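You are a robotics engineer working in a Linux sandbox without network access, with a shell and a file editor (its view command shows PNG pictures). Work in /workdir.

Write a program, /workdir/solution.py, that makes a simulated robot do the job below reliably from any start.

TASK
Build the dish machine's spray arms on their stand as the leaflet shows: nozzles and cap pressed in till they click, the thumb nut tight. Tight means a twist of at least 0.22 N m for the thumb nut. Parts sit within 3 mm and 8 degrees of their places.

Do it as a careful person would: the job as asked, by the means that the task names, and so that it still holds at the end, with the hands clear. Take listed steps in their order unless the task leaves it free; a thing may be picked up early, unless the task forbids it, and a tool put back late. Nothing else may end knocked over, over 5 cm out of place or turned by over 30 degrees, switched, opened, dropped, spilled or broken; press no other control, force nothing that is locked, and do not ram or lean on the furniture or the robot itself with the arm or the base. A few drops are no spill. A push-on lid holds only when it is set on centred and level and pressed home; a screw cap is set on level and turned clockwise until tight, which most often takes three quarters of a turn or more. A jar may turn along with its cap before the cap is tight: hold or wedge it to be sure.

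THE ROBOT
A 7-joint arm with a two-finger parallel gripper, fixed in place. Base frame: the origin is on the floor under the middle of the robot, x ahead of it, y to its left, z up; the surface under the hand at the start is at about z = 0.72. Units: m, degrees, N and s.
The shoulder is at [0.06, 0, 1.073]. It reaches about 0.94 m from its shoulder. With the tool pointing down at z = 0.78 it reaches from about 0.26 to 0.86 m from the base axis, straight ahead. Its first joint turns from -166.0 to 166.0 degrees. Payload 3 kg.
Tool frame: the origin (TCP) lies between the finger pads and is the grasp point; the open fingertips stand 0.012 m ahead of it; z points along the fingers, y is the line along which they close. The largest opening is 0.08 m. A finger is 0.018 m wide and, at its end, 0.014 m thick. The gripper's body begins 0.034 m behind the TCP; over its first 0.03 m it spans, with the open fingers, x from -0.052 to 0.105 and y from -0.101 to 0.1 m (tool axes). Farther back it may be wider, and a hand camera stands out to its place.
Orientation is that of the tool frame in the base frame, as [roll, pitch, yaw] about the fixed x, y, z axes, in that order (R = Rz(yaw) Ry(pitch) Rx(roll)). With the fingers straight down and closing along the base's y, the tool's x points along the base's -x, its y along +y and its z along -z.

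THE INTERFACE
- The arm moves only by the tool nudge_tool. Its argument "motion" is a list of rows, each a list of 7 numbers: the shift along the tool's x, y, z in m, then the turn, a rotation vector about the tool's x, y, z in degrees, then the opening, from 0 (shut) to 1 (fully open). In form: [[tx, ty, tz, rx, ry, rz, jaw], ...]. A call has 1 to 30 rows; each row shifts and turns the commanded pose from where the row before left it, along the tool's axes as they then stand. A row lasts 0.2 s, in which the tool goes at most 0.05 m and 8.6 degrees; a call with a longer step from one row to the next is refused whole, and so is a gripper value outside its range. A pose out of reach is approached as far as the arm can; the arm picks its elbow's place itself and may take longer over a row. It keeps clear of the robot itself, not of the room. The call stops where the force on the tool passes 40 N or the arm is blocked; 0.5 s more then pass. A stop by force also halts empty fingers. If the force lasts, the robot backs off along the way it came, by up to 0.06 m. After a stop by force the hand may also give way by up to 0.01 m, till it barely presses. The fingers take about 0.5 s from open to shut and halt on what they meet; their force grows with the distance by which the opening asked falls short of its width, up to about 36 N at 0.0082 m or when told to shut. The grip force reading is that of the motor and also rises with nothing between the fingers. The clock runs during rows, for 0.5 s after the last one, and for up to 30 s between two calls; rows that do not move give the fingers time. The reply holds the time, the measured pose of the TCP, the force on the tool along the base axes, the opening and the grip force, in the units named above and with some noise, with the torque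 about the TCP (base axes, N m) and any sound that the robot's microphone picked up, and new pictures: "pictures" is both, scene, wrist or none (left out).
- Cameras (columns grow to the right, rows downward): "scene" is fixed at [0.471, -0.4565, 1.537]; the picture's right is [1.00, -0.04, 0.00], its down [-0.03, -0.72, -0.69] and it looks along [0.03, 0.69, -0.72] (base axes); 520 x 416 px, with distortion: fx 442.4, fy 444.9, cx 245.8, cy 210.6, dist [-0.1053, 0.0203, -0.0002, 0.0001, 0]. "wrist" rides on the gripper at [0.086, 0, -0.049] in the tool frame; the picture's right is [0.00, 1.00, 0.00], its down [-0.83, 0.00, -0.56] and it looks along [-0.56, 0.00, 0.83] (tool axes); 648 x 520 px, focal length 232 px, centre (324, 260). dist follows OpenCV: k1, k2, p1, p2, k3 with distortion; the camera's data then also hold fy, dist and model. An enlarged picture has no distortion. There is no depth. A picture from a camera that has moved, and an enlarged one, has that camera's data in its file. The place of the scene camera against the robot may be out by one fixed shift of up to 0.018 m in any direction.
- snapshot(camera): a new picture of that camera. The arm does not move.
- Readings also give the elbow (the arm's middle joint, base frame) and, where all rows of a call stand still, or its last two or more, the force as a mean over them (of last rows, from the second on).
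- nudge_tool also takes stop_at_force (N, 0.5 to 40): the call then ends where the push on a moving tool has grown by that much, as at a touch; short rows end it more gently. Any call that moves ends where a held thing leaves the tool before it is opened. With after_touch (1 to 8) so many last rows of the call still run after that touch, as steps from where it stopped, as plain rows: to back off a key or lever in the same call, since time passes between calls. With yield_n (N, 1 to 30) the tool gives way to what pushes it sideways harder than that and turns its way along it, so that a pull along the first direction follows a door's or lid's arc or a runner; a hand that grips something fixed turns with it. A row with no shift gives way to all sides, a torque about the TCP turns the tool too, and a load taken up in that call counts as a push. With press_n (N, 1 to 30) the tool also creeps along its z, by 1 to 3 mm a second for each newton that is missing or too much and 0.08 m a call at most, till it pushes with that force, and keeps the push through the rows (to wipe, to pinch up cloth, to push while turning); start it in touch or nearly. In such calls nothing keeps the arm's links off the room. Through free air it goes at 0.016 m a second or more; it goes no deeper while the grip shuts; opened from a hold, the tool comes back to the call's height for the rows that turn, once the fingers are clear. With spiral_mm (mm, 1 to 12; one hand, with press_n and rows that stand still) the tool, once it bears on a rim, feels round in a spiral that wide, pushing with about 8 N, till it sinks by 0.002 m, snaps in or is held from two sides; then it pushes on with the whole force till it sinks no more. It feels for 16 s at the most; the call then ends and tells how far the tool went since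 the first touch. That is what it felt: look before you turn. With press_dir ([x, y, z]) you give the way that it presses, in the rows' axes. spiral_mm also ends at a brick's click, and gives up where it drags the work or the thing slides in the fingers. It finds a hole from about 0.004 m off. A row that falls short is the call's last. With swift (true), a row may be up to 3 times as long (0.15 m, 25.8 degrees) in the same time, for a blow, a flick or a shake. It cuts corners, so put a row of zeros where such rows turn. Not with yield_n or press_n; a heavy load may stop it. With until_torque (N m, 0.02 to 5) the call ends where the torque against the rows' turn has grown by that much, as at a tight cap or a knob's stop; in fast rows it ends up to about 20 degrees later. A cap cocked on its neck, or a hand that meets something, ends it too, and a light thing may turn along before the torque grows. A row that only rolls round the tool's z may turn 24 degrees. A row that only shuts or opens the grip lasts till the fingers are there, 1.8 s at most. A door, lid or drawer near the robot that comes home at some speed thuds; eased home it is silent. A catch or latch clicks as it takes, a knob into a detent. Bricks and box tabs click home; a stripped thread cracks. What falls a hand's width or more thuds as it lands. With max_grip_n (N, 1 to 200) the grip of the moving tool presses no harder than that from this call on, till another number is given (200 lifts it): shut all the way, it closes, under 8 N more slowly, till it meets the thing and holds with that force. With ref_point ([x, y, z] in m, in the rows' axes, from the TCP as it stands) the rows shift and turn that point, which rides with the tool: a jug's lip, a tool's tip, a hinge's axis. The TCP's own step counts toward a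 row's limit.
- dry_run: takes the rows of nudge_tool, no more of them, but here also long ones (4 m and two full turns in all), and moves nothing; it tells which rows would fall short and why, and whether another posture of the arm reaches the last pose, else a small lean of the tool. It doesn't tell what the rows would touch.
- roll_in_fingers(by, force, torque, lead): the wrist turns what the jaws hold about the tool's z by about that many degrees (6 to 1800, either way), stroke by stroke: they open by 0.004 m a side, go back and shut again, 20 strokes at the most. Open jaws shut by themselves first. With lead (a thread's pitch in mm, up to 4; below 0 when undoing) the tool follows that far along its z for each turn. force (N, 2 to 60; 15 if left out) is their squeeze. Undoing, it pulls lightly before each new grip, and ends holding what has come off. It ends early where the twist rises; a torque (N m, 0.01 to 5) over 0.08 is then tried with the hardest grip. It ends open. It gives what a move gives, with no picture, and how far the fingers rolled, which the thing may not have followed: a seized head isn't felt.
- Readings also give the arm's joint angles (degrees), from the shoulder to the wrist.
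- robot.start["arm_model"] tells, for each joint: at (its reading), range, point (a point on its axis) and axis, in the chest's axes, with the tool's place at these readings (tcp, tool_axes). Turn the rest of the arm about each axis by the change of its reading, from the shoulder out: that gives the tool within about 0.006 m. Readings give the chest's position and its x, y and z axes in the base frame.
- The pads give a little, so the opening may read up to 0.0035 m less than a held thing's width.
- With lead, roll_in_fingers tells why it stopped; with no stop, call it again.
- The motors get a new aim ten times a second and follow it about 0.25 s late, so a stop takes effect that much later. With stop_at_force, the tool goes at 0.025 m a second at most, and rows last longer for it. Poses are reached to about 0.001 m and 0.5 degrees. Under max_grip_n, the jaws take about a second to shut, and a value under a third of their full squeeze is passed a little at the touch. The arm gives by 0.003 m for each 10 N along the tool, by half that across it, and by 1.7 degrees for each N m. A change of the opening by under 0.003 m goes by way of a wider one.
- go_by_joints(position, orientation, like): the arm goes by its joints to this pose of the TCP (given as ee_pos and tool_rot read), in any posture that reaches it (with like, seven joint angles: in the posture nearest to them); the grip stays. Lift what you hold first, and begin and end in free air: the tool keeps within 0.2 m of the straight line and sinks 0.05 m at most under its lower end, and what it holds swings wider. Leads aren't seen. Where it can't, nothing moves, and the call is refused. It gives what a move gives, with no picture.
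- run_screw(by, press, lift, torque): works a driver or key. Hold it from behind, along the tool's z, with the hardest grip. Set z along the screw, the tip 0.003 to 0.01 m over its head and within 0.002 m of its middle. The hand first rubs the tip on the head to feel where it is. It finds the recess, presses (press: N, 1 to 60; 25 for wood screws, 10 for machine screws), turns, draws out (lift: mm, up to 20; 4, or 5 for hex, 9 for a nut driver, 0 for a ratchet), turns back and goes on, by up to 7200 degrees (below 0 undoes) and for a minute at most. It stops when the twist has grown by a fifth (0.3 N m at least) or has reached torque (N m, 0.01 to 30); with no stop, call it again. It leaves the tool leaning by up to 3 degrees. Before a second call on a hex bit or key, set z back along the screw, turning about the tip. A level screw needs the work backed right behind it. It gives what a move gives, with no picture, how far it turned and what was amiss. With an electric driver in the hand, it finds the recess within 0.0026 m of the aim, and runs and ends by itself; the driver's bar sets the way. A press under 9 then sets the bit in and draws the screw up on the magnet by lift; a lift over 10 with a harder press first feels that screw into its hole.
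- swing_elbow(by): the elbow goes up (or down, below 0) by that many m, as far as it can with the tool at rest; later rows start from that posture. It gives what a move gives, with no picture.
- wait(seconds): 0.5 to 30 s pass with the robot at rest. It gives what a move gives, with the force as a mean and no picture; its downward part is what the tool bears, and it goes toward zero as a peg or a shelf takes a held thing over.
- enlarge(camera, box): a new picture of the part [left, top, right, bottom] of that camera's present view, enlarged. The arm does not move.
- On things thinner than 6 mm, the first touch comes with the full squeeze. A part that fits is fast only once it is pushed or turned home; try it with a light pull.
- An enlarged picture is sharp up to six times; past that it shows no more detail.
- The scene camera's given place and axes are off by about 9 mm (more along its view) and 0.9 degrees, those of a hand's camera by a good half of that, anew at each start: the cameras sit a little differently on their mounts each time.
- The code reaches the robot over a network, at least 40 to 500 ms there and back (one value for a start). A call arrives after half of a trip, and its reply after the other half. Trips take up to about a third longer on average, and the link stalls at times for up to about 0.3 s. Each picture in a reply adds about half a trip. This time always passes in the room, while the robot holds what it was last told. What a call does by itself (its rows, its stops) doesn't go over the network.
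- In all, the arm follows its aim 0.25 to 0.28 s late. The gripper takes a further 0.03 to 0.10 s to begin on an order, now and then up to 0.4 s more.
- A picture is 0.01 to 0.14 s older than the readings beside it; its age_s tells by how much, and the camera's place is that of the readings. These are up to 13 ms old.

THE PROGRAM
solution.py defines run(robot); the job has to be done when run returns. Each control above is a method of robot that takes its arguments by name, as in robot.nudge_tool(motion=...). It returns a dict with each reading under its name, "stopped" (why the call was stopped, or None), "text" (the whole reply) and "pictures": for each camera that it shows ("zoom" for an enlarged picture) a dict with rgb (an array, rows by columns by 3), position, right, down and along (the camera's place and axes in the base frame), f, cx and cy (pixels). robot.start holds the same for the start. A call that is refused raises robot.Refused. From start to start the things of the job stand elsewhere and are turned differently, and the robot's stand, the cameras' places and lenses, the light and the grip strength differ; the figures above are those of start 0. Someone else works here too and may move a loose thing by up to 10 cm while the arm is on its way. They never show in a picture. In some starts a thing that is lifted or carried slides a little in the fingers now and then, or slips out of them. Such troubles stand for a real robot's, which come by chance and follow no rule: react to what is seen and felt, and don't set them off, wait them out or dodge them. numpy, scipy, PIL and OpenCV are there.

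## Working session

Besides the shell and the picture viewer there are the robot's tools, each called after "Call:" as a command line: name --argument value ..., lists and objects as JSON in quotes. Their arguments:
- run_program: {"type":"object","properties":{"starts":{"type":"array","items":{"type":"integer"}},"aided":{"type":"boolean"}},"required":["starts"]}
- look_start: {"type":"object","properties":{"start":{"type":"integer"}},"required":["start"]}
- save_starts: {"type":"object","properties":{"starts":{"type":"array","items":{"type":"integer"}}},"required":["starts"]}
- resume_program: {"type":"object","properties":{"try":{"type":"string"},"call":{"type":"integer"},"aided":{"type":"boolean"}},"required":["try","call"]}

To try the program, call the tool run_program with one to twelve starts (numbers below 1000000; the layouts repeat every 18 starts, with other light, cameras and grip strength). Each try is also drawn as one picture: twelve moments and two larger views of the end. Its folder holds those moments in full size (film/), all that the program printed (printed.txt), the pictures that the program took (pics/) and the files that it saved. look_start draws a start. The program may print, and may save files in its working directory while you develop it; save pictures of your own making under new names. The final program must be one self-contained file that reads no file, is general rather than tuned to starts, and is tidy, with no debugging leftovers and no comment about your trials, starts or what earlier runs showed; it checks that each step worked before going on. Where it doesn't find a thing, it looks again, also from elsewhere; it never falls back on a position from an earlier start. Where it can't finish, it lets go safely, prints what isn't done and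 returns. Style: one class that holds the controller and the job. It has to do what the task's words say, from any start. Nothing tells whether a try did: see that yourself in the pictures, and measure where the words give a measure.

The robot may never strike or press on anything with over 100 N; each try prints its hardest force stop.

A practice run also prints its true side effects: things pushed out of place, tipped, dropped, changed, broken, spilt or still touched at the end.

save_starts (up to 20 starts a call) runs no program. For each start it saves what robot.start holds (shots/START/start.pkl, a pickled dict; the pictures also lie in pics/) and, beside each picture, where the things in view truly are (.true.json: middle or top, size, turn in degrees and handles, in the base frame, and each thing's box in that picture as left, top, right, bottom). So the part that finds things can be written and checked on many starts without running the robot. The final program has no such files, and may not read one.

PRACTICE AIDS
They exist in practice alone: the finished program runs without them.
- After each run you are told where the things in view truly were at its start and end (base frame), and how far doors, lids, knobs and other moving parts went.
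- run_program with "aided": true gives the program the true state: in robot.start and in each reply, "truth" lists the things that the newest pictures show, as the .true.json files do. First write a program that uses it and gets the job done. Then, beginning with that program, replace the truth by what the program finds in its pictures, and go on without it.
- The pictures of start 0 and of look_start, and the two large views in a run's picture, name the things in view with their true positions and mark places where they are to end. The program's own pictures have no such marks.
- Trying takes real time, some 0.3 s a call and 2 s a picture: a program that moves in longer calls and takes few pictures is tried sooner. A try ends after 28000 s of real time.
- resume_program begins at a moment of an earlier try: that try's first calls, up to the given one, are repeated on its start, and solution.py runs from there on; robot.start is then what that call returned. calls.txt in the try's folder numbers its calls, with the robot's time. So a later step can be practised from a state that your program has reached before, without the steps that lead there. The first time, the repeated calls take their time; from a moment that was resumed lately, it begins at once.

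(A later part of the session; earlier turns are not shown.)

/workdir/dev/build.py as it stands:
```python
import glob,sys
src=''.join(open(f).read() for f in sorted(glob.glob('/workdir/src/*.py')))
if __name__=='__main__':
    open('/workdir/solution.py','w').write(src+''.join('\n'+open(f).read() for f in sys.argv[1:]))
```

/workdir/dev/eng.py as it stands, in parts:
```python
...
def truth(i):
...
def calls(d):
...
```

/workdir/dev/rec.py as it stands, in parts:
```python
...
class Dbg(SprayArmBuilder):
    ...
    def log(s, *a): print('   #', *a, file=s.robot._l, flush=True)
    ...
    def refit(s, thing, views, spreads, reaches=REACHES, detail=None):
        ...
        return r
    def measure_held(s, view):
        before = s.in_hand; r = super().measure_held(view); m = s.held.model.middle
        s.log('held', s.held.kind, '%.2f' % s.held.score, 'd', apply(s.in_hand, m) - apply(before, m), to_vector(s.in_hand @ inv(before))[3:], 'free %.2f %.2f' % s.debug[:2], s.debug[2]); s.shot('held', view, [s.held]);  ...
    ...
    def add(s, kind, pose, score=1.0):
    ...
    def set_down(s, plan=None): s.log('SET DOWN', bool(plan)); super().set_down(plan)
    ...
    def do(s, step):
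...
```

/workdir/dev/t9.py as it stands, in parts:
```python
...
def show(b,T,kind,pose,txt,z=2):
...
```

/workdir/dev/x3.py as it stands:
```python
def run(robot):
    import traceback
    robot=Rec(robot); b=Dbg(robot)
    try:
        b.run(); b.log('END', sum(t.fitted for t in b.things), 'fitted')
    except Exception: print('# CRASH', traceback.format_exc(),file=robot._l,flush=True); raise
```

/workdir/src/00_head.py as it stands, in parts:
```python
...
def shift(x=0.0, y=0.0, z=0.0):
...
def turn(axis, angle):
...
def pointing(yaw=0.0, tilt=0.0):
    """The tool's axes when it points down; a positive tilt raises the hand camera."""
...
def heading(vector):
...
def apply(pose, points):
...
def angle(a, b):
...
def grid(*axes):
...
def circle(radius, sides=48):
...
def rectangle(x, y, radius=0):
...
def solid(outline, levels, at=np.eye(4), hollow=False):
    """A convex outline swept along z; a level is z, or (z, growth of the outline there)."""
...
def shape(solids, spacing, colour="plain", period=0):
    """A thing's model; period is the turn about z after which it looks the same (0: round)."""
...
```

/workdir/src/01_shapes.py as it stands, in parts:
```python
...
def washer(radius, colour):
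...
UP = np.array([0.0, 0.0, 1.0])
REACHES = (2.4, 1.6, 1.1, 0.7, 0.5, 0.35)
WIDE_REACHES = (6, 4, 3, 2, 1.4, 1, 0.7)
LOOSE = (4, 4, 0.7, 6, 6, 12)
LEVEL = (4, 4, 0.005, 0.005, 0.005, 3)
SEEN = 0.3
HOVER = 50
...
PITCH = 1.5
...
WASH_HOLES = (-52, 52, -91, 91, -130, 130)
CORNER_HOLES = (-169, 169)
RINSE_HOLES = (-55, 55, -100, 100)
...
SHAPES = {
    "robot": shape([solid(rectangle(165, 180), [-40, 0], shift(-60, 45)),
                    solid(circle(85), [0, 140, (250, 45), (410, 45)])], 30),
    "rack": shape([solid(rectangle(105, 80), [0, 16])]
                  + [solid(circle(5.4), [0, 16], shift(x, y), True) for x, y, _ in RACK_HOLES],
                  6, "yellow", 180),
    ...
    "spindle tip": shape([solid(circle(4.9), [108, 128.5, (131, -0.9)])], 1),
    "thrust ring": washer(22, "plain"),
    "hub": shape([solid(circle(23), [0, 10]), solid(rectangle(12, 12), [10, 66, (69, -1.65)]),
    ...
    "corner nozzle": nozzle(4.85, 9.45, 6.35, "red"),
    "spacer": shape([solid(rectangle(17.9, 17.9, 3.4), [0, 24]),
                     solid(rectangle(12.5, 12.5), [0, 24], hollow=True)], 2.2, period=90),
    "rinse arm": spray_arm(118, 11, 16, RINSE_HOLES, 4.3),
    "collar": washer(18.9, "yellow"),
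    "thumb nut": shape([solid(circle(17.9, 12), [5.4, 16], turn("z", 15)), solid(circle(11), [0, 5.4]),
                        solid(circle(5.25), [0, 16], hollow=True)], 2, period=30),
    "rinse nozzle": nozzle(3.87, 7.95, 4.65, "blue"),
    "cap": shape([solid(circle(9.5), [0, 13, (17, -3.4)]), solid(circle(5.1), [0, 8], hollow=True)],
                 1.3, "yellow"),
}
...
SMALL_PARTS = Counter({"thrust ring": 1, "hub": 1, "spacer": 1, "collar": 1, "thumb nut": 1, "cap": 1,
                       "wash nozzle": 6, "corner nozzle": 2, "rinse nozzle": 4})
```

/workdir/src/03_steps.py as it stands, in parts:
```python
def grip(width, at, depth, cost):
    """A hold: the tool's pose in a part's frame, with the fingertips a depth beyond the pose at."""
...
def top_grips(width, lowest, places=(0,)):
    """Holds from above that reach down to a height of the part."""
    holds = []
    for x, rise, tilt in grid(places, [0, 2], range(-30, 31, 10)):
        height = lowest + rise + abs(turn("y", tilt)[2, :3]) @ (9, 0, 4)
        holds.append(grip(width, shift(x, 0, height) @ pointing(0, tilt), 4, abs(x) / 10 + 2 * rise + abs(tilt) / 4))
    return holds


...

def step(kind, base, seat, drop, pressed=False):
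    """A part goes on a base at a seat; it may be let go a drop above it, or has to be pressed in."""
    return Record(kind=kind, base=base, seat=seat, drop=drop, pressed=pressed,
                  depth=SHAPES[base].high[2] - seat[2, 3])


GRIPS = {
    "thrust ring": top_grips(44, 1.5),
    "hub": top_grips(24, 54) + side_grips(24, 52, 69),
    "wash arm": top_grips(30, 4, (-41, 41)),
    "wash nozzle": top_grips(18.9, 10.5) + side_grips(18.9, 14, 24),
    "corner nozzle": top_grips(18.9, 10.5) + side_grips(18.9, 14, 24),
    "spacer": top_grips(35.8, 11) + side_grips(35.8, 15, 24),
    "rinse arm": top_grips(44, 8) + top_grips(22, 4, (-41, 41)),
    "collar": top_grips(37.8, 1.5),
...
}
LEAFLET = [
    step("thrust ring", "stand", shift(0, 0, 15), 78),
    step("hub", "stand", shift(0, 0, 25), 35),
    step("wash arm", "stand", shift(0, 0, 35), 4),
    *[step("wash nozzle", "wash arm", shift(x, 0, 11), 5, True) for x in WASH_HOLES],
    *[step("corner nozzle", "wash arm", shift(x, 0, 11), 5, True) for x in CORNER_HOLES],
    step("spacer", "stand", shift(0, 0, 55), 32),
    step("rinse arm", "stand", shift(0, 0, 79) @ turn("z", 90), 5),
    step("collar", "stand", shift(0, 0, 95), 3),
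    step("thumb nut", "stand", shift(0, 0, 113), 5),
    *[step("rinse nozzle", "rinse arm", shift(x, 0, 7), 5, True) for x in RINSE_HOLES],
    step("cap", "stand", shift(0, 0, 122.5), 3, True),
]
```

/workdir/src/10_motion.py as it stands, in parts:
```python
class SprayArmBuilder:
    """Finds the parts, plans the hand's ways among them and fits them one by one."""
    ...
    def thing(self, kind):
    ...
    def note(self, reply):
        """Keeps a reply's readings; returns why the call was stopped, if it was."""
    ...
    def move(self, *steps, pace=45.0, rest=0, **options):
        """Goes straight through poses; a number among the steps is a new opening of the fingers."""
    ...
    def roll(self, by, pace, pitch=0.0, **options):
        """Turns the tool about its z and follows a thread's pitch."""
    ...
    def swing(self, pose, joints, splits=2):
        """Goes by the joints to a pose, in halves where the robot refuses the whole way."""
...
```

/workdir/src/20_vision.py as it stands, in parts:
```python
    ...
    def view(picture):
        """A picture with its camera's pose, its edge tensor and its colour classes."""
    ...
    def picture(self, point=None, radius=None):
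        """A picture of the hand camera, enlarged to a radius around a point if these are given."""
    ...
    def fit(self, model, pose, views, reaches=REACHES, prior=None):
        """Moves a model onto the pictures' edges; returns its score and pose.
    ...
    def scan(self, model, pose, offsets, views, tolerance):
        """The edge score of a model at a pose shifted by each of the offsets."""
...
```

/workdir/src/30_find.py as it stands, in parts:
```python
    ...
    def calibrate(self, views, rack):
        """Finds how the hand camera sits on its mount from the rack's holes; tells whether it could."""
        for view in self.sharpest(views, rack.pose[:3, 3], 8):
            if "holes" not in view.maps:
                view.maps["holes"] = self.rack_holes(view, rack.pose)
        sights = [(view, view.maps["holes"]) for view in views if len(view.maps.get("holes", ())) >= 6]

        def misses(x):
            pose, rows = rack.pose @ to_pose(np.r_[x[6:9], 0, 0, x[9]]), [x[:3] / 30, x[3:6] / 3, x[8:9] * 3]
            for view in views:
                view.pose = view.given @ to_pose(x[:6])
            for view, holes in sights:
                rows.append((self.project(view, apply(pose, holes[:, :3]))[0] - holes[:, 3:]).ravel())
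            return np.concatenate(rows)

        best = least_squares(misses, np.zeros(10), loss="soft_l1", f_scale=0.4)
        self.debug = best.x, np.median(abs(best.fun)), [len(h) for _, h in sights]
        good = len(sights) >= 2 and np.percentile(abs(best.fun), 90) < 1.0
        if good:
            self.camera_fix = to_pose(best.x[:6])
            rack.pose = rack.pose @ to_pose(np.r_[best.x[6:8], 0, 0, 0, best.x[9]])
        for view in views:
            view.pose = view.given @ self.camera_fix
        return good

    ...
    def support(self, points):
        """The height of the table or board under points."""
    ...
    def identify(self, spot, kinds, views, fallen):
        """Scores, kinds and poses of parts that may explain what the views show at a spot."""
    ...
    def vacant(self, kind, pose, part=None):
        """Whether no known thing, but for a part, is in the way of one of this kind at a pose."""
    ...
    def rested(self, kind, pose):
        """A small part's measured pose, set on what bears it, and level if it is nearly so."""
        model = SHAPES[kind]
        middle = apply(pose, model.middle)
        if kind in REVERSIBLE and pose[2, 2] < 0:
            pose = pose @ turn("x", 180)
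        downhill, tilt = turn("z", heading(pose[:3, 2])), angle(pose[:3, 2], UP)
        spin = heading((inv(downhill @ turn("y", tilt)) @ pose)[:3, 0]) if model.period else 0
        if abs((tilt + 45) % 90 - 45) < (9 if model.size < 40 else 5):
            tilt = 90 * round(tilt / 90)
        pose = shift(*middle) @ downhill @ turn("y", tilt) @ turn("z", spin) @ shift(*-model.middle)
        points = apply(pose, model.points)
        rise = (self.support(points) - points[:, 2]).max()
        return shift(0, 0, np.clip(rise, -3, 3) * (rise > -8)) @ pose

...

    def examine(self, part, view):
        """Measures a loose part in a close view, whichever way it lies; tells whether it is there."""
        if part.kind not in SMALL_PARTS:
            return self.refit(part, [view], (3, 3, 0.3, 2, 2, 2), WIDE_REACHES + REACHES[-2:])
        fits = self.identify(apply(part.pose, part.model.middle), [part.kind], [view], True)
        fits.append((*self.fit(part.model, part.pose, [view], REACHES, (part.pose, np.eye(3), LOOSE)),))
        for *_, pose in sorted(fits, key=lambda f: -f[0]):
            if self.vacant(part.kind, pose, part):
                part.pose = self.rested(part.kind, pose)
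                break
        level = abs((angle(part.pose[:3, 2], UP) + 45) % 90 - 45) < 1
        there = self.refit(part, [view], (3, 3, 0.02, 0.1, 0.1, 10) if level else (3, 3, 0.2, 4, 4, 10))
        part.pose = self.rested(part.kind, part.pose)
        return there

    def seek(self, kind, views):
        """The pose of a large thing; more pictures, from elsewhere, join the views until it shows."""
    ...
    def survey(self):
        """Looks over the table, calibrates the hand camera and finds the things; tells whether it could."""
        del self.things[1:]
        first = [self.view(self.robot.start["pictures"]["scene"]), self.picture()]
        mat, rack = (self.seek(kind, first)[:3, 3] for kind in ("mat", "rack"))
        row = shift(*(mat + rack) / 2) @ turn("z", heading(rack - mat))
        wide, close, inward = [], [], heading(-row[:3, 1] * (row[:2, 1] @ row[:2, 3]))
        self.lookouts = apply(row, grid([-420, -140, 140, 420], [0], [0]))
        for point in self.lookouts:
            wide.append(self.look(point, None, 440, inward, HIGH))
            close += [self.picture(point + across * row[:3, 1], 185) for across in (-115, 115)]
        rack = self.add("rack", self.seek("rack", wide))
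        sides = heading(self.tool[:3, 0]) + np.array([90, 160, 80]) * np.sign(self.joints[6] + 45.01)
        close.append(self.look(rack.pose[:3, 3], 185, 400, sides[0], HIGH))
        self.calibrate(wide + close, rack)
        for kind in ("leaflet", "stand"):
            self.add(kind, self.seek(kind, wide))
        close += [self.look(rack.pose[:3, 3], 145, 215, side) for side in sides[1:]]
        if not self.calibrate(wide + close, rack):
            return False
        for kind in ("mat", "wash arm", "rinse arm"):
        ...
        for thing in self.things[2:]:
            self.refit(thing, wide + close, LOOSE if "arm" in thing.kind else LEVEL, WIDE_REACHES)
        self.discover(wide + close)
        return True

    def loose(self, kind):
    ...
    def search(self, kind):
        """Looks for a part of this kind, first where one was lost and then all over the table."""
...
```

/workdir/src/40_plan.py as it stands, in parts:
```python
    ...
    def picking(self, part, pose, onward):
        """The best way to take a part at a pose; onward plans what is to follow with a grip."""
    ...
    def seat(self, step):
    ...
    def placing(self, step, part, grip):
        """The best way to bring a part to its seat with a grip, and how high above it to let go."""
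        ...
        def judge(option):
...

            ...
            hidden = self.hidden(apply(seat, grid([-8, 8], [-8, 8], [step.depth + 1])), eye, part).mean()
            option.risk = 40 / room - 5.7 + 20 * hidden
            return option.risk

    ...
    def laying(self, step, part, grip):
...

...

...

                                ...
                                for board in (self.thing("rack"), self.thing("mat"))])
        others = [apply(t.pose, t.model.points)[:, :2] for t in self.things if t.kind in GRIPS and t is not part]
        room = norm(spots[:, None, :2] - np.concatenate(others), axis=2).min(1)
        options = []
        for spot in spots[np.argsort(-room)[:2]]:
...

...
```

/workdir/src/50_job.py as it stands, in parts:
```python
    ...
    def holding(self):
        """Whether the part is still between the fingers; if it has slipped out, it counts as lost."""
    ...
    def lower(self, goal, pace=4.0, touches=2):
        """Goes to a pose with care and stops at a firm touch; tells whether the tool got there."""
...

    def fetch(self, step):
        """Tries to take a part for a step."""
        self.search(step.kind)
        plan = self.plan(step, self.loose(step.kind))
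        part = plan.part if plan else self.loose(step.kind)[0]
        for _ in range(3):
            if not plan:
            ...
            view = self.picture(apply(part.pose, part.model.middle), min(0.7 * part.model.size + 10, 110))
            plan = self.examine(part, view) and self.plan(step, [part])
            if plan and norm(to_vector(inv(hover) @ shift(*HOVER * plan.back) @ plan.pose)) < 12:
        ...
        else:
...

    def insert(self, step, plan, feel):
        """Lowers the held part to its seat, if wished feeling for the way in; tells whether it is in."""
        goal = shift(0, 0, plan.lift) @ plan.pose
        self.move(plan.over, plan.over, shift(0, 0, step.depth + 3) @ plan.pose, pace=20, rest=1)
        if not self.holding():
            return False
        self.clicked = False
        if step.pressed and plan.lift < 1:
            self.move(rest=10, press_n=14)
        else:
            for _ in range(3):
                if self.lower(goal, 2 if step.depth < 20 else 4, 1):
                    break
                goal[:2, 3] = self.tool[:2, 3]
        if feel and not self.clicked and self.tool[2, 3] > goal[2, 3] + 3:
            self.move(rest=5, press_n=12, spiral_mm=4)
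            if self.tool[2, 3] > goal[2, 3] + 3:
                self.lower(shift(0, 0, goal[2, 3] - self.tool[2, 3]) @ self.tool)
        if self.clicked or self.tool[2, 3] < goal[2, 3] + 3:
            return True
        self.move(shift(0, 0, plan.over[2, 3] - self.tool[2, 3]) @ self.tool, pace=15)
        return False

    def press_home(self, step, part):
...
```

View /workdir/start0/pics/000_scene.png

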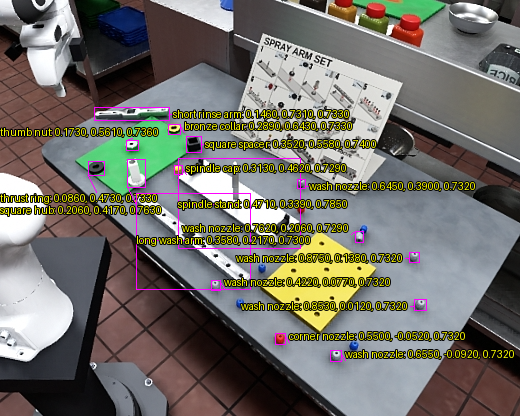

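```bash
cd /workdir && ls runs | tr '\n' ' '; ls tmp/disc_*; cat dev/t6.py; grep -c LIKE runs/01[67]*/trace.txt; grep -h "# held" runs/017_start3[15]/trace.txt | tr -s ' ' | grep -v nozzle
cat > dev/t15.py <<'E'
exec(open('/workdir/dev/eng.py').read())
import re
def P(r):
    T=shift(*np.multiply(r['ee_pos'],1000)); T[:3,:3]=Rotation.from_euler('xyz',r['tool_rot'],degrees=True).as_matrix(); return T
out=[]
for d in sys.argv[1:]:
    fix=pickle.load(open(sorted(glob.glob(f'/workdir/runs/{d}/state*.pkl'))[0],'rb'))['fix']
    C=[c for c in calls(d) if not isinstance(c[2],str)]
    n=0; ex=None
    for line in open(f'/workdir/runs/{d}/trace.txt'):
        if line[0].isdigit(): n=int(line.split()[0]); continue
        m=re.search(r'refit examine (.*?) [01]\.\d\d at \[(.*?)\].*tilt (\d+)',line)
        if m: ex=(m[1],np.array(m[2].split(),float),n,int(m[3]))
        m=re.search(r'# held (.*?) [01]\.\d\d',line)
        if m and ex and ex[3]==0 and 'arm' not in m[1]:
            k=next(i for i in range(ex[2],n) if C[i][0]=='nudge_tool' and C[i][1]['motion'][-1][6]==0)
            last=lambda j: next(C[i][2] for i in range(j,0,-1) if 'ee_pos' in C[i][2])
            out.append(dict(d=d,kind=m[1],mid=ex[1],pick=P(C[k][2]),reading=last(n),pic=C[n][2]['pictures']['zoom'],fix=fix,start=C[0][2],exread=last(ex[2]),expic=C[ex[2]][2]['pictures']['zoom']))
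pickle.dump(out,open('/workdir/tmp/held.pkl','wb')); print(Counter(o['kind'] for o in out))
E
python3 dev/t15.py 016_start29 016_start31 016_start34 016_start35 017_start29 017_start31 017_start34 017_start35
python3 - <<'E'
exec(open('/workdir/dev/eng.py').read())
for d in ('017_start31','017_start35'):
    D=[abs(np.array(k['like'])-r['joint angles']).max() for n,k,r in calls(d) if n=='go_by_joints' and not isinstance(r,str)]
    print(np.percentile(D,[50,90,99,100]))
E
```

```text
002_start11 003_start11 004_start14 005_start8 006_start8 007_start8 008_start8 009_start8 010_start8 011_start8 012_start8 013_start0 013_start12 013_start14 013_start15 013_start6 013_start9 014_start19 014_start20 014_start21 014_start22 014_start23 014_start25 014_start26 014_start28 015_start29 015_start31 015_start34 015_start35 016_start29 016_start31 016_start34 016_start35 017_start29 017_start31 017_start34 017_start35 018_start31 018_start35 tmp/disc_013_start0.pkl
tmp/disc_013_start14.pkl
tmp/disc_013_start15.pkl
tmp/disc_014_start26.pkl
exec(open('/workdir/dev/eng.py').read())
Z=np.array([0,0,1.])
def boot(d):
    b,V,C=loadviews(d); V=V[1:] if d>'014' else V[:15]; W=V[0:12:3]
    f='/workdir/tmp/boot_%s.pkl'%d
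    if os.path.exists(f):
        b.camera_fix,th=pickle.load(open(f,'rb'))
        for k,P in th: b.add(k,P)
        for v in V: v.pose=v.given@b.camera_fix
        return b,V,C
    rack=b.add('rack',b.seek('rack',W)); t=time.time()
    b.calibrate(V[:12],rack); b.calibrate(V[:15],rack)
    for k in ('leaflet','stand','mat','wash arm','rinse arm'):
        t=b.add(k,b.seek(k,W)); b.refit(t,V,(6, 4, 3, 2, 1.4, 1, 0.7))
    print(' '.join('%s %.2f %s'%(t.kind,t.score,''.join('e%.1f'%norm(apply(t.pose,t.model.middle)[:2]-x.c[:2]) for x in truth(int(d.split('start')[1])) if x.kind==t.kind)) for t in b.things[2:]))
    pickle.dump((b.camera_fix,[(t.kind,t.pose) for t in b.things[1:]]),open(f,'wb'))
    return b,V,C
if __name__=='__main__':
  for d in sys.argv[1:]:
    i=int(d.split('start')[1]); b,V,C=boot(d); T=V
    t0=time.time(); b.discover(T); tr=[x for x in truth(i) if x.kind in SMALL_PARTS]; P=[t for t in b.things if t.kind in SMALL_PARTS]; out=[]; E=[]
    for x in tr:
        t=min(P,key=lambda t:norm(apply(t.pose,t.model.middle)-x.c)); e=norm(apply(t.pose,t.model.middle)-x.c); a=angle(t.pose[:3,2],Z); E.append(e)
        if e>2.2 or t.kind!=x.kind or abs(a-x.tilt)>6: out.append('%s t%d: %s %.2f e%.1f t%d'%(x.kind,x.tilt,t.kind,t.score,e,a))
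    print(d,'%ds'%(time.time()-t0),dict(SMALL_PARTS-Counter(t.kind for t in P)),'med %.1f'%np.median(E),np.sort([t.score for t in P])[:4],out,flush=True)
runs/016_start29/trace.txt:0
runs/016_start31/trace.txt:2
runs/016_start34/trace.txt:0
runs/016_start35/trace.txt:0
runs/017_start29/trace.txt:1
runs/017_start31/trace.txt:2
runs/017_start34/trace.txt:0
runs/017_start35/trace.txt:0
 # held thrust ring 0.65 d [ 0.3 -0.6 0. ] [0.6 1.5 0.1] free 0.65 0.71 [-1.2 -0.1 0.9]
 # held hub 0.65 d [-0.4 0. -0. ] [-0.4 0.7 0.4] free 0.65 0.65 [ 0.2 -0. -0.2]
 # held wash arm 0.55 d [ 0.4 -0.6 0.1] [-0.6 -0.4 -0.1] free 0.55 0.39 [0.3 0.2 2.1]
 # held spacer 0.67 d [-0.1 -0.4 0. ] [-0.2 -0.1 0.2] free 0.67 0.74 [-1.5 -0.1 0.8]
 # held rinse arm 0.52 d [-1. -0.6 0.1] [ 4.1 0.5 -0. ] free 0.52 0.63 [ 0.7 -0.2 -1. ]
 # held rinse arm 0.54 d [-0.4 -0.1 0. ] [ 1.5 0. -0. ] free 0.54 0.62 [ 1.1 -0.2 -0.9]
 # held collar 0.76 d [-0.2 -0.5 0. ] [-0.1 0.9 0.1] free 0.76 0.80 [-1. -0.1 0.7]
 # held thumb nut 0.74 d [-0.2 -0.5 0.1] [-0.2 -0.4 -0.2] free 0.74 0.75 [-0.7 -0.2 0.5]
 # held cap 0.71 d [-0.2 -0.5 0. ] [-0.1 0.9 -0. ] free 0.71 0.73 [-0.7 0. 0.5]
 # held thrust ring 0.66 d [-0.7 0.1 0. ] [0.2 0.9 0.2] free 0.66 0.68 [-0.8 0.1 0.6]
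 # held hub 0.64 d [-0.6 -0. -0. ] [0.1 0.3 0. ] free 0.64 0.65 [ 0.3 -0. -0.2]
 # held wash arm 0.53 d [0.6 0.4 0.1] [ 1.1 -0.6 0.7] free 0.53 0.27 [-3.2 -0.2 1.5]
 # held spacer 0.71 d [-0.4 0.1 3.8] [0.2 0.9 0.1] free 0.39 0.71 [-2.2 -0.6 3.8]
 # held spacer 0.71 d [ 0. 0. -0.] [ 0.1 -0. 0.1] free 0.71 0.71 [-0. 0. 0.]
 # held rinse arm 0.60 d [-0.3 0. 0. ] [ 0.6 -0. 0.2] free 0.60 0.61 [-0.2 -0. 0.2]
 # held collar 0.69 d [-0.4 0.2 0. ] [0.1 1. 0. ] free 0.69 0.75 [-1.2 0. 0.8]
 # held thumb nut 0.67 d [0.1 0.2 0. ] [-0.4 -0.3 -0.2] free 0.67 0.73 [-0.8 0. 0.4]
 # held cap 0.66 d [-0.2 0.2 0. ] [ 0.5 2.2 -0. ] free 0.66 0.69 [-1.1 -0. 0.8]
Counter({'wash nozzle': 20, 'rinse nozzle': 9, 'corner nozzle': 6, 'thrust ring': 4, 'spacer': 4, 'collar': 3, 'hub': 2, 'thumb nut': 2, 'cap': 2})
[ 1.39  7.55 13.41 14.4 ]
[1.16 2.83 4.86 5.6 ]
```

```bash
cd /workdir && cat > dev/t16.py <<'E'
exec(open('/workdir/dev/eng.py').read())
H=pickle.load(open('/workdir/tmp/held.pkl','rb'))
def ch(z0,z1,c): return [(z0,-c),z0+c,z1-c,(z1,-c)] if c else [z0,z1]
def wash(r,col,c,s):
    return shape([solid(circle(r-s), ch(0,10,c)), solid(circle(8.3), [(0, 1.2), 1.2, 8.8, (10, 1.2)], hollow=True)],2.2,col)
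M={'thrust ring':lambda c,s:wash(22,'plain',c,s),'collar':lambda c,s:wash(18.9,'yellow',c,s),
 'spacer':lambda c,s:shape([solid(rectangle(17.9-s, 17.9-s, 3.4), ch(0,24,c)), solid(rectangle(12.5, 12.5), [(0,1.2),1.2,22.8,(24,1.2)] if c else [0,24], hollow=True)], 2.2, period=90),
 'thumb nut':lambda c,s:shape([solid(circle(17.9-s, 12), ch(5.4,16,c), turn("z", 15)), solid(circle(11), [0, 5.4]), solid(circle(5.25), [0, 16], hollow=True)], 2, period=30),
 'cap':lambda c,s:shape([solid(circle(9.5-s), ([(0,-c),c] if c else [0])+[13, (17, -3.4)]), solid(circle(5.1), [0, 8], hollow=True)], 1.3, "yellow")}
def prep(h):
    cur=[h['pic']]; b=SprayArmBuilder(Record(start=h['start'],snapshot=lambda **k:{'pictures':{'wrist':cur[0]}})); b.camera_fix=h['fix']
    b.note(h['exread']); cur[0]=h['expic']; ex=b.picture(); b.note(h['reading']); cur[0]=h['pic']; v=b.picture(); v.free[:]=True
    return b,v,ex
if __name__=='__main__':
  for kind,f in M.items():
    S=[(h,*prep(h)) for h in H if h['kind']==kind]
    for c,s in ((0,0),(0,.3),(.6,0),(1,0),(1.4,0)):
        m=f(c,s); R=[]
        for h,b,v,ex in S:
            p0=shift(*h['mid']-m.middle)
            se,pe=max((b.fit(m,p0@turn('z',a),[ex],REACHES,(p0@turn('z',a),np.eye(3),(3,3,.02,.1,.1,10))) for a in range(0,m.period or 1,10)),key=lambda x:x[0])
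            p=b.tool@inv(h['pick'])@pe
            sc,q=b.fit(m,p,[v],REACHES+REACHES[2:],(p,np.eye(3),(1.5,1.5,1.5,3,3,3)))
            R.append('%.2f %.2f %s'%(se,sc,((apply(q,m.middle)-apply(p,m.middle))@b.tool[:3,:3]).round(1)[[0,2]]))
        print(kind,c,s,' | '.join(R))
E
python3 dev/t16.py | tr -s ' '
```

```text
thrust ring 0 0 0.78 0.73 [-1. 0.2] | 0.73 0.71 [-0.6 0.8] | 0.72 0.66 [-1. 0.9] | 0.74 0.68 [-1.3 0.4]
thrust ring 0 0.3 0.81 0.73 [-0.3 -0.3] | 0.82 0.71 [-0.2 0.4] | 0.79 0.68 [-0.2 0.5] | 0.78 0.68 [-0.6 0. ]
thrust ring 0.6 0 0.71 0.69 [-0.2 -0.3] | 0.77 0.70 [0.1 0.2] | 0.78 0.67 [0. 0.5] | 0.76 0.69 [-0.3 -0.1]
thrust ring 1 0 0.50 0.60 [-0.2 -0.4] | 0.60 0.63 [0.4 0.1] | 0.65 0.59 [0.6 0.3] | 0.61 0.60 [ 0.1 -0.2]
thrust ring 1.4 0 0.42 0.56 [ 0.2 -0.6] | 0.47 0.59 [ 0.8 -0.1] | 0.50 0.54 [0.9 0. ] | 0.50 0.56 [ 0.6 -0.3]
collar 0 0 0.76 0.79 [-1.1 0.6] | 0.75 0.75 [-1.2 0.5] | 0.71 0.74 [-1.4 0.6]
collar 0 0.3 0.81 0.82 [-0.1 -0.1] | 0.76 0.78 [-0.1 -0.1] | 0.78 0.76 [-0.5 0.2]
collar 0.6 0 0.76 0.79 [-0.1 -0.1] | 0.73 0.76 [ 0. -0.2] | 0.76 0.74 [-0.2 0. ]
collar 1 0 0.59 0.69 [ 0.3 -0.3] | 0.56 0.66 [ 0.5 -0.5] | 0.60 0.65 [ 0.4 -0.2]
collar 1.4 0 0.48 0.62 [ 0.7 -0.4] | 0.48 0.61 [ 1. -0.6] | 0.51 0.58 [ 1. -0.3]
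spacer 0 0 0.76 0.73 [-0.9 0.5] | 0.77 0.75 [-0.8 0.6] | 0.75 0.43 [-0.8 1.3] | 0.75 0.43 [-0.8 1.4]
spacer 0 0.3 0.75 0.75 [-0.1 -0. ] | 0.77 0.77 [ 0. -0.] | 0.77 0.44 [0.6 0.6] | 0.77 0.43 [0.6 0.6]
spacer 0.6 0 0.62 0.53 [ 0.1 -0.1] | 0.60 0.58 [ 0.2 -0.1] | 0.58 0.36 [-0.1 0.3] | 0.58 0.36 [-0.1 0.4]
spacer 1 0 0.54 0.49 [ 1.6 -1. ] | 0.54 0.53 [ 1.9 -1. ] | 0.53 0.32 [0.1 0.1] | 0.53 0.30 [-0.5 0.4]
spacer 1.4 0 0.48 0.39 [ 1.1 -0.8] | 0.51 0.48 [ 0.9 -0.6] | 0.48 0.32 [0.4 0. ] | 0.48 0.31 [0.3 0.1]
thumb nut 0 0 0.77 0.74 [-0.5 0.4] | 0.81 0.70 [-0.6 0.4]
thumb nut 0 0.3 0.66 0.72 [ 0.3 -0.3] | 0.73 0.72 [ 0.8 -0.6]
thumb nut 0.6 0 0.57 0.63 [ 2. -1.3] | 0.62 0.68 [ 1.3 -0.9]
thumb nut 1 0 0.39 0.55 [ 2.1 -1.5] | 0.46 0.55 [ 2.1 -1. ]
thumb nut 1.4 0 0.35 0.47 [ 1.1 -0.8] | 0.43 0.45 [ 2.6 -0.9]
cap 0 0 0.77 0.73 [-0.8 0.5] | 0.78 0.69 [-1.2 0.7]
cap 0 0.3 0.70 0.69 [ 0.6 -0.3] | 0.65 0.68 [ 0.5 -0.2]
cap 0.6 0 0.77 0.73 [ 0.5 -0.3] | 0.78 0.70 [-0. 0.1]
cap 1 0 0.75 0.71 [ 1.2 -0.6] | 0.74 0.70 [ 0.9 -0.4]
cap 1.4 0 0.71 0.68 [ 2. -0.9] | 0.69 0.71 [ 2. -0.8]
```

```bash
cd /workdir && cat > dev/ed.py <<'E'
def sub(f, a, b):
    import glob
    f = glob.glob('/workdir/src/%s*' % f)[0] if f[0].isdigit() else '/workdir/' + f
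    s = open(f).read(); assert s.count(a) == 1, (f, s.count(a), a[:60]); open(f, 'w').write(s.replace(a, b))
def meth(f, name, new):
    """replace a whole method"""
    import glob, re
    f = glob.glob('/workdir/src/%s*' % f)[0]; s = open(f).read()
    m = re.search(r'^    def %s\(.*?(?=^    (?:def |@|# ----)|^\S|\Z)' % name, s, re.S | re.M); assert m, name
    tail = m[0][len(m[0].rstrip('\n')):]
    open(f, 'w').write(s[:m.start()] + (new.strip('\n') + tail if new else '') + s[m.end():])
E
cat > tmp/e1.py <<'E'
exec(open('/workdir/dev/ed.py').read())
sub('01','washer(22, "plain")','washer(21.6, "plain")')
sub('01','washer(18.9, "yellow")','washer(18.6, "yellow")')
sub('01','rectangle(17.9, 17.9, 3.4)','rectangle(17.6, 17.6, 3.4)')
sub('01','circle(17.9, 12)','circle(17.8, 12)')
sub('01','''shape([solid(circle(9.5), [0, 13, (17, -3.4)]), solid(circle(5.1), [0, 8], hollow=True)],
                 1.3, "yellow")''','''shape([solid(circle(9.5), [(0, -0.5), 0.5, 13, (17, -3.4)]),
                  solid(circle(5.1), [0, 8], hollow=True)], 1.3, "yellow")''')
sub('03','''        holds.append(grip(width, shift(x, 0, height) @ pointing(0, tilt), 4, abs(x) / 10 + 2 * rise + abs(tilt) / 4))
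''','''        cost = x * x / 60 + 2 * rise + abs(tilt) / 4
        holds.append(grip(width, shift(x, 0, height) @ pointing(0, tilt), 4, cost))
''')
sub('03','''def step(kind, base, seat, drop, pressed=False):
    """A part goes on a base at a seat; it may be let go a drop above it, or has to be pressed in."""
    return Record(kind=kind, base=base, seat=seat, drop=drop, pressed=pressed,
''','''def step(kind, base, seat, mouth, drop, pressed=False):
    """A part goes on a base at a seat. It is a close fit from mouth, and may be let go from drop, above it."""
    return Record(kind=kind, base=base, seat=seat, mouth=mouth, drop=drop, pressed=pressed,
''')
sub('03','"wash arm": top_grips(30, 4, (-41, 41)),','"wash arm": top_grips(44, 3, (-15, -9, 0, 9, 15)) + top_grips(30, 4, (-41, 41)),')
sub('03','top_grips(44, 8) + top_grips(22','top_grips(44, 7, (-15, 0, 15)) + top_grips(22')
s=open('src/03_steps.py').read()
s=s[:s.index('LEAFLET = [')]+'''LEAFLET = [
    step("thrust ring", "stand", shift(0, 0, 15), 88, 78),
    step("hub", "stand", shift(0, 0, 25), 78, 35),
    step("wash arm", "stand", shift(0, 0, 35), 59, 25),
    *[step("wash nozzle", "wash arm", shift(x, 0, 11), 9, 5, True) for x in WASH_HOLES],
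    *[step("corner nozzle", "wash arm", shift(x, 0, 11), 9, 5, True) for x in CORNER_HOLES],
    step("spacer", "stand", shift(0, 0, 55), 39, 32),
    step("rinse arm", "stand", shift(0, 0, 79) @ turn("z", 90), 15, 6),
    step("collar", "stand", shift(0, 0, 95), 8, 3),
    step("thumb nut", "stand", shift(0, 0, 113), 18, 5),
    *[step("rinse nozzle", "rinse arm", shift(x, 0, 7), 9, 5, True) for x in RINSE_HOLES],
    step("cap", "stand", shift(0, 0, 122.5), 8.5, 3, True),
]


'''
open('src/03_steps.py','w').write(s)

sub('30','''        """A small part's measured pose, set on what bears it, and level if it is nearly so."""''','''        """A part's measured pose, set on what bears it, and level if it is nearly so."""''')
sub('30','''        if abs((tilt + 45) % 90 - 45) < (9 if model.size < 40 else 5):
''','''        even = np.ptp(self.support(apply(pose, model.points))) == 0
        if abs((tilt + 45) % 90 - 45) < (9 if model.size < 40 else 5 if kind in SMALL_PARTS else 12 * even):
''')
meth('30','examine','''
    def examine(self, part, view):
        """Measures a loose part in a close view, whichever way it lies; tells whether it is there."""
        small = part.kind in SMALL_PARTS
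        fits = self.identify(apply(part.pose, part.model.middle), [part.kind], [view], True) if small else []
        fits.append(self.fit(part.model, part.pose, [view], REACHES if small else WIDE_REACHES,
                             (part.pose, np.eye(3), LOOSE)))
        for *_, pose in sorted(fits, key=lambda f: -f[0]):
            if self.vacant(part.kind, pose, part):
                part.pose = self.rested(part.kind, pose)
                break
        level = abs((angle(part.pose[:3, 2], UP) + 45) % 90 - 45) < 0.1
        there = self.refit(part, [view], (3, 3, 0.02, 0.02, 0.02, 10) if level else (3, 3, 0.2, 4, 4, 10))
        part.pose = self.rested(part.kind, part.pose)
        return there
''')
sub('30','''        self.debug = best.x, np.median(abs(best.fun)), [len(h) for _, h in sights]
''','')
sub('30','''            self.refit(thing, wide + close, LOOSE if "arm" in thing.kind else LEVEL, WIDE_REACHES)
''','''            self.refit(thing, wide + close, LOOSE if thing.kind in GRIPS else LEVEL, WIDE_REACHES)
            if thing.kind in GRIPS:
                thing.pose = self.rested(thing.kind, thing.pose)
''')
sub('40','option.risk = 40 / room - 5.7 + 20 * hidden','option.risk = 40 / room - 5.7 + 20 * hidden + option.lift / 5')
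sub('40','''        others = [apply(t.pose, t.model.points)[:, :2] for t in self.things if t.kind in GRIPS and t is not part]
''','''        others = [apply(t.pose, t.model.points)[:, :2] for t in self.things
                  if t.kind not in ("rack", "mat") and t is not part]
''')
meth('40','plan','''
    def plan(self, step, parts, aside=False):
        """The best way to take one of the parts: to its seat, or else (or if asked) to a better place."""
        for onward in (self.placing, self.laying)[aside:]:
            plans = [self.picking(part, part.pose, partial(onward, step, part)) for part in parts]
            if any(plans):
                return min(filter(None, plans), key=lambda plan: plan.cost)
        return None

    def hardship(self, part, steps=()):
        """How hard a loose part is to take once these steps are done."""
        things = self.things
        self.things = [t for t in things if t.fitted or t is part or all(t.kind != s.kind for s in steps)]
        for step in steps:
            self.add(step.kind, self.seat(step))
        plan = self.picking(part, part.pose, lambda grip: Record(risk=0.0))
        self.things = things
        return plan.cost if plan else np.inf
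''')
meth('50','let_go','''
    def press(self, force, rows, **options):
        """Pushes straight down with a force for so many rows."""
        self.move(rest=rows, press_n=force, press_dir=(-self.tool[2, :3]).tolist(), **options)

    def let_go(self, rise):
        """Opens the fingers a little, once they press no more, and rises."""
        self.held = None
        for _ in range(3):
            if not self.move(self.tool, self.tool, min(self.grip_width + 8, 80)):
                break
        self.move(shift(0, 0, rise) @ self.aim, pace=15, rest=1)
''')
sub('50','''    def fetch(self, step):
        """Tries to take a part for a step."""
        self.search(step.kind)
        plan = self.plan(step, self.loose(step.kind))
        part = plan.part if plan else self.loose(step.kind)[0]
''','''    def fetch(self, step, parts, aside=False):
        """Tries to take one of the parts for a step, or so as to lay it aside."""
        plan = self.plan(step, parts, aside)
        part = plan.part if plan else parts[0]
''')
sub('50','self.plan(step, [part])','self.plan(step, [part], aside)')
meth('50','measure_held','''
    def make_room(self, todo):
        """Lays aside the loose parts near the stand that the coming steps would shut in."""
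        for kind, last in {step.kind: k for k, step in enumerate(todo) if k}.items():
            for part in self.loose(kind):
                if (norm((part.pose - self.thing("stand").pose)[:2, 3]) < 260
                        and self.hardship(part, todo[:last]) > self.hardship(part) + 20):
                    self.fetch(todo[last], [part], True)
                    if self.holding():
                        self.set_down(self.taken.onward)

    def measure_held(self, view):
        """Finds how the part sits in the fingers, in which it may have slid; tells whether it shows."""
        part, model = self.held, self.held.model
        views = [Record(**{**vars(view), "free": np.ones_like(view.free)})]
        offsets = grid(range(-10, 11), [0], range(-10, 11)) @ self.tool[:3, :3].T
        swung = [self.tool @ turn("y", k * min(6, 500 / model.size)) @ self.in_hand for k in range(-6, 7)]
        scores = np.array([self.scan(model, start, offsets, views, 0.8) for start in swung])
        i, j = np.unravel_index(scores.argmax(), scores.shape)
        kept, slid = (self.fit(model, start, views, REACHES + REACHES[2:], (start, self.tool[:3, :3], GRIPPED))
                      for start in (part.pose, shift(*offsets[j]) @ swung[i]))
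        part.score, pose = slid if slid[0] > kept[0] + 0.03 else kept
        if part.score > SEEN:
            part.pose, self.in_hand = pose, inv(self.tool) @ pose
        return part.score > SEEN
''')
sub('01','SEEN = 0.3','GRIPPED = (1.5, 1.5, 1.5, 0.5, 3, 0.5)\nSEEN = 0.3')
meth('50','insert','''
    def insert(self, step, plan, feel):
        """Lowers the held part to its seat, if wished feeling for the way in; tells whether it is in."""
        def above(height):
            return shift(0, 0, height) @ plan.pose

        def short():
            return (self.tool - plan.pose)[2, 3] - plan.lift

        self.move(plan.over, plan.over, above(step.depth + 7), pace=20, rest=1)
        if step.depth > step.mouth and self.holding():
            self.lower(above(step.mouth + 7))
        if abs((self.tool - plan.pose)[2, 3] - step.mouth - 7) < 3:
            self.swing(above(step.mouth + 3), self.joints, 0)
        if not self.holding():
            return False
        self.clicked = False
        if step.pressed and plan.lift < 1:
            self.press(14, 10)
        else:
            any(self.lower(shift(0, 0, -short()) @ self.tool @ inv(self.tool) @ self.aim, 2, 1) for _ in range(3))
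        return False
''')
E
python3 - <<'E'
s=open('/workdir/tmp/e1.py').read()
a=s.index("            any(self.lower(shift(0, 0, -short())")
s=s[:a]+'''            goal = above(plan.lift)
            for _ in range(3):
                if self.lower(goal, 2 if step.mouth < 20 else 4, 1):
                    break
                goal[:2, 3] = self.tool[:2, 3]
        if feel and not self.clicked and short() > 3:
            self.press(12, 5, spiral_mm=4)
            if short() > 3:
                self.lower(shift(0, 0, -short()) @ self.tool)
        if (self.clicked or short() < 3) and norm((self.tool - plan.pose)[:2, 3]) < 5:
            return True
        self.move(shift(0, 0, (plan.over - self.tool)[2, 3]) @ self.tool, pace=15)
        return False
\'\'\')
sub('50',"""            self.move(0, shift(0, 0, step.depth + 2) @ plan.pose)
""","""            self.move(0, shift(0, 0, step.depth + 2) @ plan.pose, pace=5)
""")
sub('50','self.move(rest=8, press_n=force)','self.press(force, 8)')
meth('50','snug',\'\'\'
    def snug(self):
        """Turns the held nut on in small steps while it resists; returns the most twist that it bore."""
        twists, most = [0.0, 0.0], 0.0
        for count in range(30):
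            self.roll(4, 5, PITCH)
            twists.append(self.twist)
            most = max(most, np.mean(twists[-3:]))
            if most > 2 * TIGHT or np.mean(twists[-3:]) < most - 0.1 or (count > 5 and most < 0.08):
                break
        return most
\'\'\')
sub('01','PITCH = 1.5','PITCH = 1.5\\nTIGHT = 0.22')
sub('50',"""            start = self.joints[6]
""","")
sub('50',"""            rise = max(rise - PITCH * (self.joints[6] - start) / 360, 0)
""","""            rolled = (heading(begin[:3, 0]) - heading(self.tool[:3, 0]) + 30) % 360 - 30
            rise = max(rise - PITCH * rolled / 360, 0)
""")
sub('50','if twist > 0.25:','if twist > 1.35 * TIGHT:')
sub('50','self.roll(start - self.joints[6], 24)','self.roll(-rolled, 24)')
sub('50','if twist <= 0.25 or','if twist <= 1.35 * TIGHT or')
sub('50',"""                self.fetch(step)
""","""                self.search(step.kind)
                self.fetch(step, self.loose(step.kind))
""")
sub('50',"""            self.do(todo[0])
""","""            if todo[0].kind not in SMALL_PARTS:
                self.make_room(todo)
            self.do(todo[0])
""")
sub('dev/rec.py',", 'free %.2f %.2f' % s.debug[:2], s.debug[2])",")")
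sub('dev/rec.py','def plan(s, step, parts):','def plan(s, step, parts, aside=False):')
sub('dev/rec.py','super().plan(step, parts)','super().plan(step, parts, aside)')
sub('dev/rec.py',"s.log('plan', step.kind,","s.log('plan ASIDE' if aside else 'plan', step.kind,")
'''
exec(s)
E
cat > dev/t17.py <<'E'
# offline planning from saved first states
exec(open('/workdir/dev/eng.py').read())
def fromstate(d,k=0):
    b=SprayArmBuilder(Record(start=pickle.load(open(f'/workdir/runs/{d}/calls.pkl','rb'))[2])); f=f'/workdir/runs/{d}/state{k:02d}.pkl'
    st=pickle.load(open(f,'rb')); b.things=[Record(kind=kind,model=SHAPES[kind],pose=pose,score=1,fitted=f) for kind,pose,f in st['things']]
    for t in b.things:
        if 'arm' in t.kind and not t.fitted: t.pose=b.rested(t.kind,t.pose)
    b.camera_fix=st['fix']; return b
def play(b,d,show=lambda st,p:'arm' in st.kind or p.cost-p.onward.risk>12 or p.onward.risk-getattr(p.onward,'lift',0)/5>5):
    out=[]; t0=time.time()
    for k,st in enumerate(LEAFLET):
        if 'arm' in st.kind:
            todo=LEAFLET[k:]
            for kind,last in {s.kind:k for k,s in enumerate(todo) if k}.items():
                for part in b.loose(kind):
                    if norm((part.pose-b.thing('stand').pose)[:2,3])<260:
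                        h1,h0=b.hardship(part,todo[:last]),b.hardship(part)
                        if h1>h0+6: out.append('[%s %.0f>%.0f]'%(kind,h0,h1))
                        if h1>h0+20:
                            p=b.plan(todo[last],[part],True); out.append('ASIDE' if p else 'NOASIDE')
                            if p: part.pose=p.onward.rest
        for _ in range(2):
            p=b.plan(st,b.loose(st.kind))
            if not p: out.append(st.kind+' NONE'); part=(b.loose(st.kind) or [b.add(st.kind,np.eye(4))])[0]; break
            part=p.part
            if show(st,p): out.append('%s c%.0f r%.0f x%.0f t%.0f/%.0f l%.0f'%(st.kind[:3]+st.kind[-1],p.cost,p.onward.risk,apply(p.grip.pose,[0,0,8])[0],angle(-p.pose[:3,2],UP),angle(-p.onward.pose[:3,2],UP),getattr(p.onward,'lift',-1)))
            if hasattr(p.onward,'rest'): part.pose=p.onward.rest
            else: b.joints=p.onward.joints; break
        part.pose=b.seat(st); part.fitted=True
    print(d,'%ds'%(time.time()-t0),' | '.join(out),flush=True)
if __name__=='__main__':
    for d in sys.argv[1:]: play(fromstate(d),d)
E
ls runs/*/state00.pkl; python3 dev/t17.py 017_start29 017_start34 & python3 dev/t17.py 017_start31 017_start35; wait
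```

```text
runs/015_start29/state00.pkl
runs/015_start34/state00.pkl
runs/015_start35/state00.pkl
runs/016_start29/state00.pkl
runs/016_start31/state00.pkl
runs/016_start34/state00.pkl
runs/016_start35/state00.pkl
runs/017_start29/state00.pkl
runs/017_start31/state00.pkl
runs/017_start34/state00.pkl
runs/017_start35/state00.pkl
017_start31 29s [thumb nut 1>8] | wasm c13 r0 x-15 t30/30 l0 | rinm c1 r0 x0 t3/0 l2
017_start29 30s wasm c14 r0 x-15 t30/30 l0 | rinm c1 r0 x0 t1/0 l2
017_start35 27s wasm c13 r0 x-15 t30/30 l0 | rinm c1 r0 x0 t0/0 l2
017_start34 208s [thumb nut 1>inf] | ASIDE | wasm c13 r0 x-15 t30/30 l0 | rinm c1 r0 x0 t0/0 l2 | cap NONE
```

```bash
cd /workdir && grep "# add" runs/017_start34/trace.txt | tr -s ' ' | head -30; python3 - <<'E'
__name__='x'; exec(open('/workdir/dev/t17.py').read())
print([(t.kind,t.c,t.tilt) for t in truth(34) if t.kind in('cap','thumb nut','stand')])
b=fromstate('017_start34')
import cProfile,pstats
part=b.loose('thumb nut')[0]
t=time.time(); print(b.hardship(part,LEAFLET[:14]),time.time()-t)
t=time.time(); p=b.plan(LEAFLET[14],[part],True); print(p.onward.rest,time.time()-t)
E
```

```text
 # add robot 1.00 [ 12.4 45.1 925.2] tilt 0
 # add rack 1.00 [587.8 160.2 728. ] tilt 0
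 # add leaflet 1.00 [604. 599.3 854.1] tilt 0
 # add stand 1.00 [403.6 446.7 787.3] tilt 0
 # add mat 1.00 [143. 617. 724.] tilt 0
 # add wash arm 1.00 [284. 312.8 730.4] tilt 6
 # add rinse arm 1.00 [ 81.7 679.8 736. ] tilt 2
 # add rinse nozzle 0.80 [470.6 59.3 732. ] tilt 0
 # add rinse nozzle 0.79 [613.7 -40.6 732. ] tilt 0
 # add spacer 0.77 [231. 666.3 740. ] tilt 0
 # add rinse nozzle 0.72 [419.2 276.8 732. ] tilt 0
 # add corner nozzle 0.72 [682.5 94.4 732. ] tilt 0
 # add thrust ring 0.71 [104.8 599.7 733. ] tilt 0
 # add corner nozzle 0.70 [694.9 248.2 732. ] tilt 0
 # add wash nozzle 0.67 [448.1 236.2 732. ] tilt 0
 # add wash nozzle 0.67 [382.5 141.9 732. ] tilt 0
 # add thumb nut 0.66 [439.1 556.2 728. ] tilt 0
 # add wash nozzle 0.65 [327.1 194.3 732. ] tilt 0
 # add hub 0.63 [ 63.4 469.7 759.6] tilt 16
 # add rinse nozzle 0.63 [648.3 255. 732. ] tilt 0
 # add wash nozzle 0.62 [670.4 32.1 732. ] tilt 0
 # add wash nozzle 0.57 [600.5 349.6 732. ] tilt 0
 # add cap 0.56 [179.9 831.9 728.5] tilt 180
 # add wash nozzle 0.56 [513.2 10. 732. ] tilt 0
 # add collar 0.47 [-15. 527.3 725. ] tilt 0
 # add thumb nut 0.75 [438.9 556. 728. ] tilt 0
 # add thumb nut 0.75 [439. 556. 728.] tilt 0
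 # add thumb nut 0.76 [439. 556.1 728. ] tilt 0
 # add thumb nut 0.74 [439. 556. 728.] tilt 0
 # add thumb nut 0.76 [439. 556. 728.] tilt 0
[('stand', array([403., 447., 785.]), 0), ('thumb nut', array([438., 556., 728.]), 0), ('cap', array([181., 833., 729.]), 0)]
inf 1.1043634414672852
[[ -0.     1.     0.   560.64]
 [ -1.    -0.     0.   106.14]
 [  0.     0.     1.   736.  ]
 [  0.     0.     0.     1.  ]] 0.338792085647583
```

```bash
cd /workdir && cat > tmp/a.py <<'E'
__name__='x'; exec(open('/workdir/dev/t17.py').read())
print([(t.kind,t.c,t.tilt) for t in truth(34) if t.kind in('hub','collar')])
b=fromstate('017_start34')
for st in LEAFLET[:-1]:
    part=b.loose(st.kind)[0]; part.pose=b.seat(st); part.fitted=True
st=LEAFLET[-1]; cap=b.loose('cap')[0]
for z in (113,104):
    b.thing('thumb nut').pose=b.thing('stand').pose@shift(0,0,z)
    print(z,[(round(angle(-g.pose[:3,2],UP)),round(p.risk),round(p.lift)) for g in GRIPS['cap'] for p in [b.placing(st,cap,g)] if p])
E
python3 tmp/a.py
```

```text
[('hub', array([ 63., 470., 759.]), 16), ('collar', array([-16., 528., 725.]), 0)]
113 [(30, 1, 3), (20, 1, 3), (10, 1, 3), (0, 1, 3), (10, 1, 3), (20, 1, 3), (30, 1, 3)]
104 [(30, 0, 0), (20, 0, 0), (10, 0, 0), (0, 0, 0), (10, 0, 0), (20, 0, 0), (30, 0, 0), (30, 0, 0), (20, 0, 0), (10, 0, 0), (0, 0, 0), (10, 0, 0), (20, 0, 0), (30, 0, 0), (40, 0, 1), (40, 0, 1), (45, 0, 1), (45, 0, 1), (50, 0, 2), (50, 0, 2), (65, 5, 2), (65, 0, 2), (40, 0, 0), (40, 0, 0), (45, 0, 0), (45, 0, 0), (50, 0, 0), (50, 0, 0), (65, 5, 1), (65, 0, 1), (40, 0, 0), (40, 0, 0), (45, 0, 0), (45, 0, 0), (50, 0, 0), (50, 0, 0), (65, 5, 0), (65, 0, 0)]
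```

```bash
cd /workdir && sed -i "s/        part.pose=b.seat(st); part.fitted=True/        part.pose=b.seat(st)@shift(0,0,-9*(st.kind=='thumb nut')); part.fitted=True/" dev/t17.py && python3 dev/build.py dev/rec.py dev/x3.py && python3 -c "import solution" && df -h /workdir | tail -1; du -sh runs
```

```text
/dev/vda        252G  3.3G   78G   4% /
1.8G	runs
```

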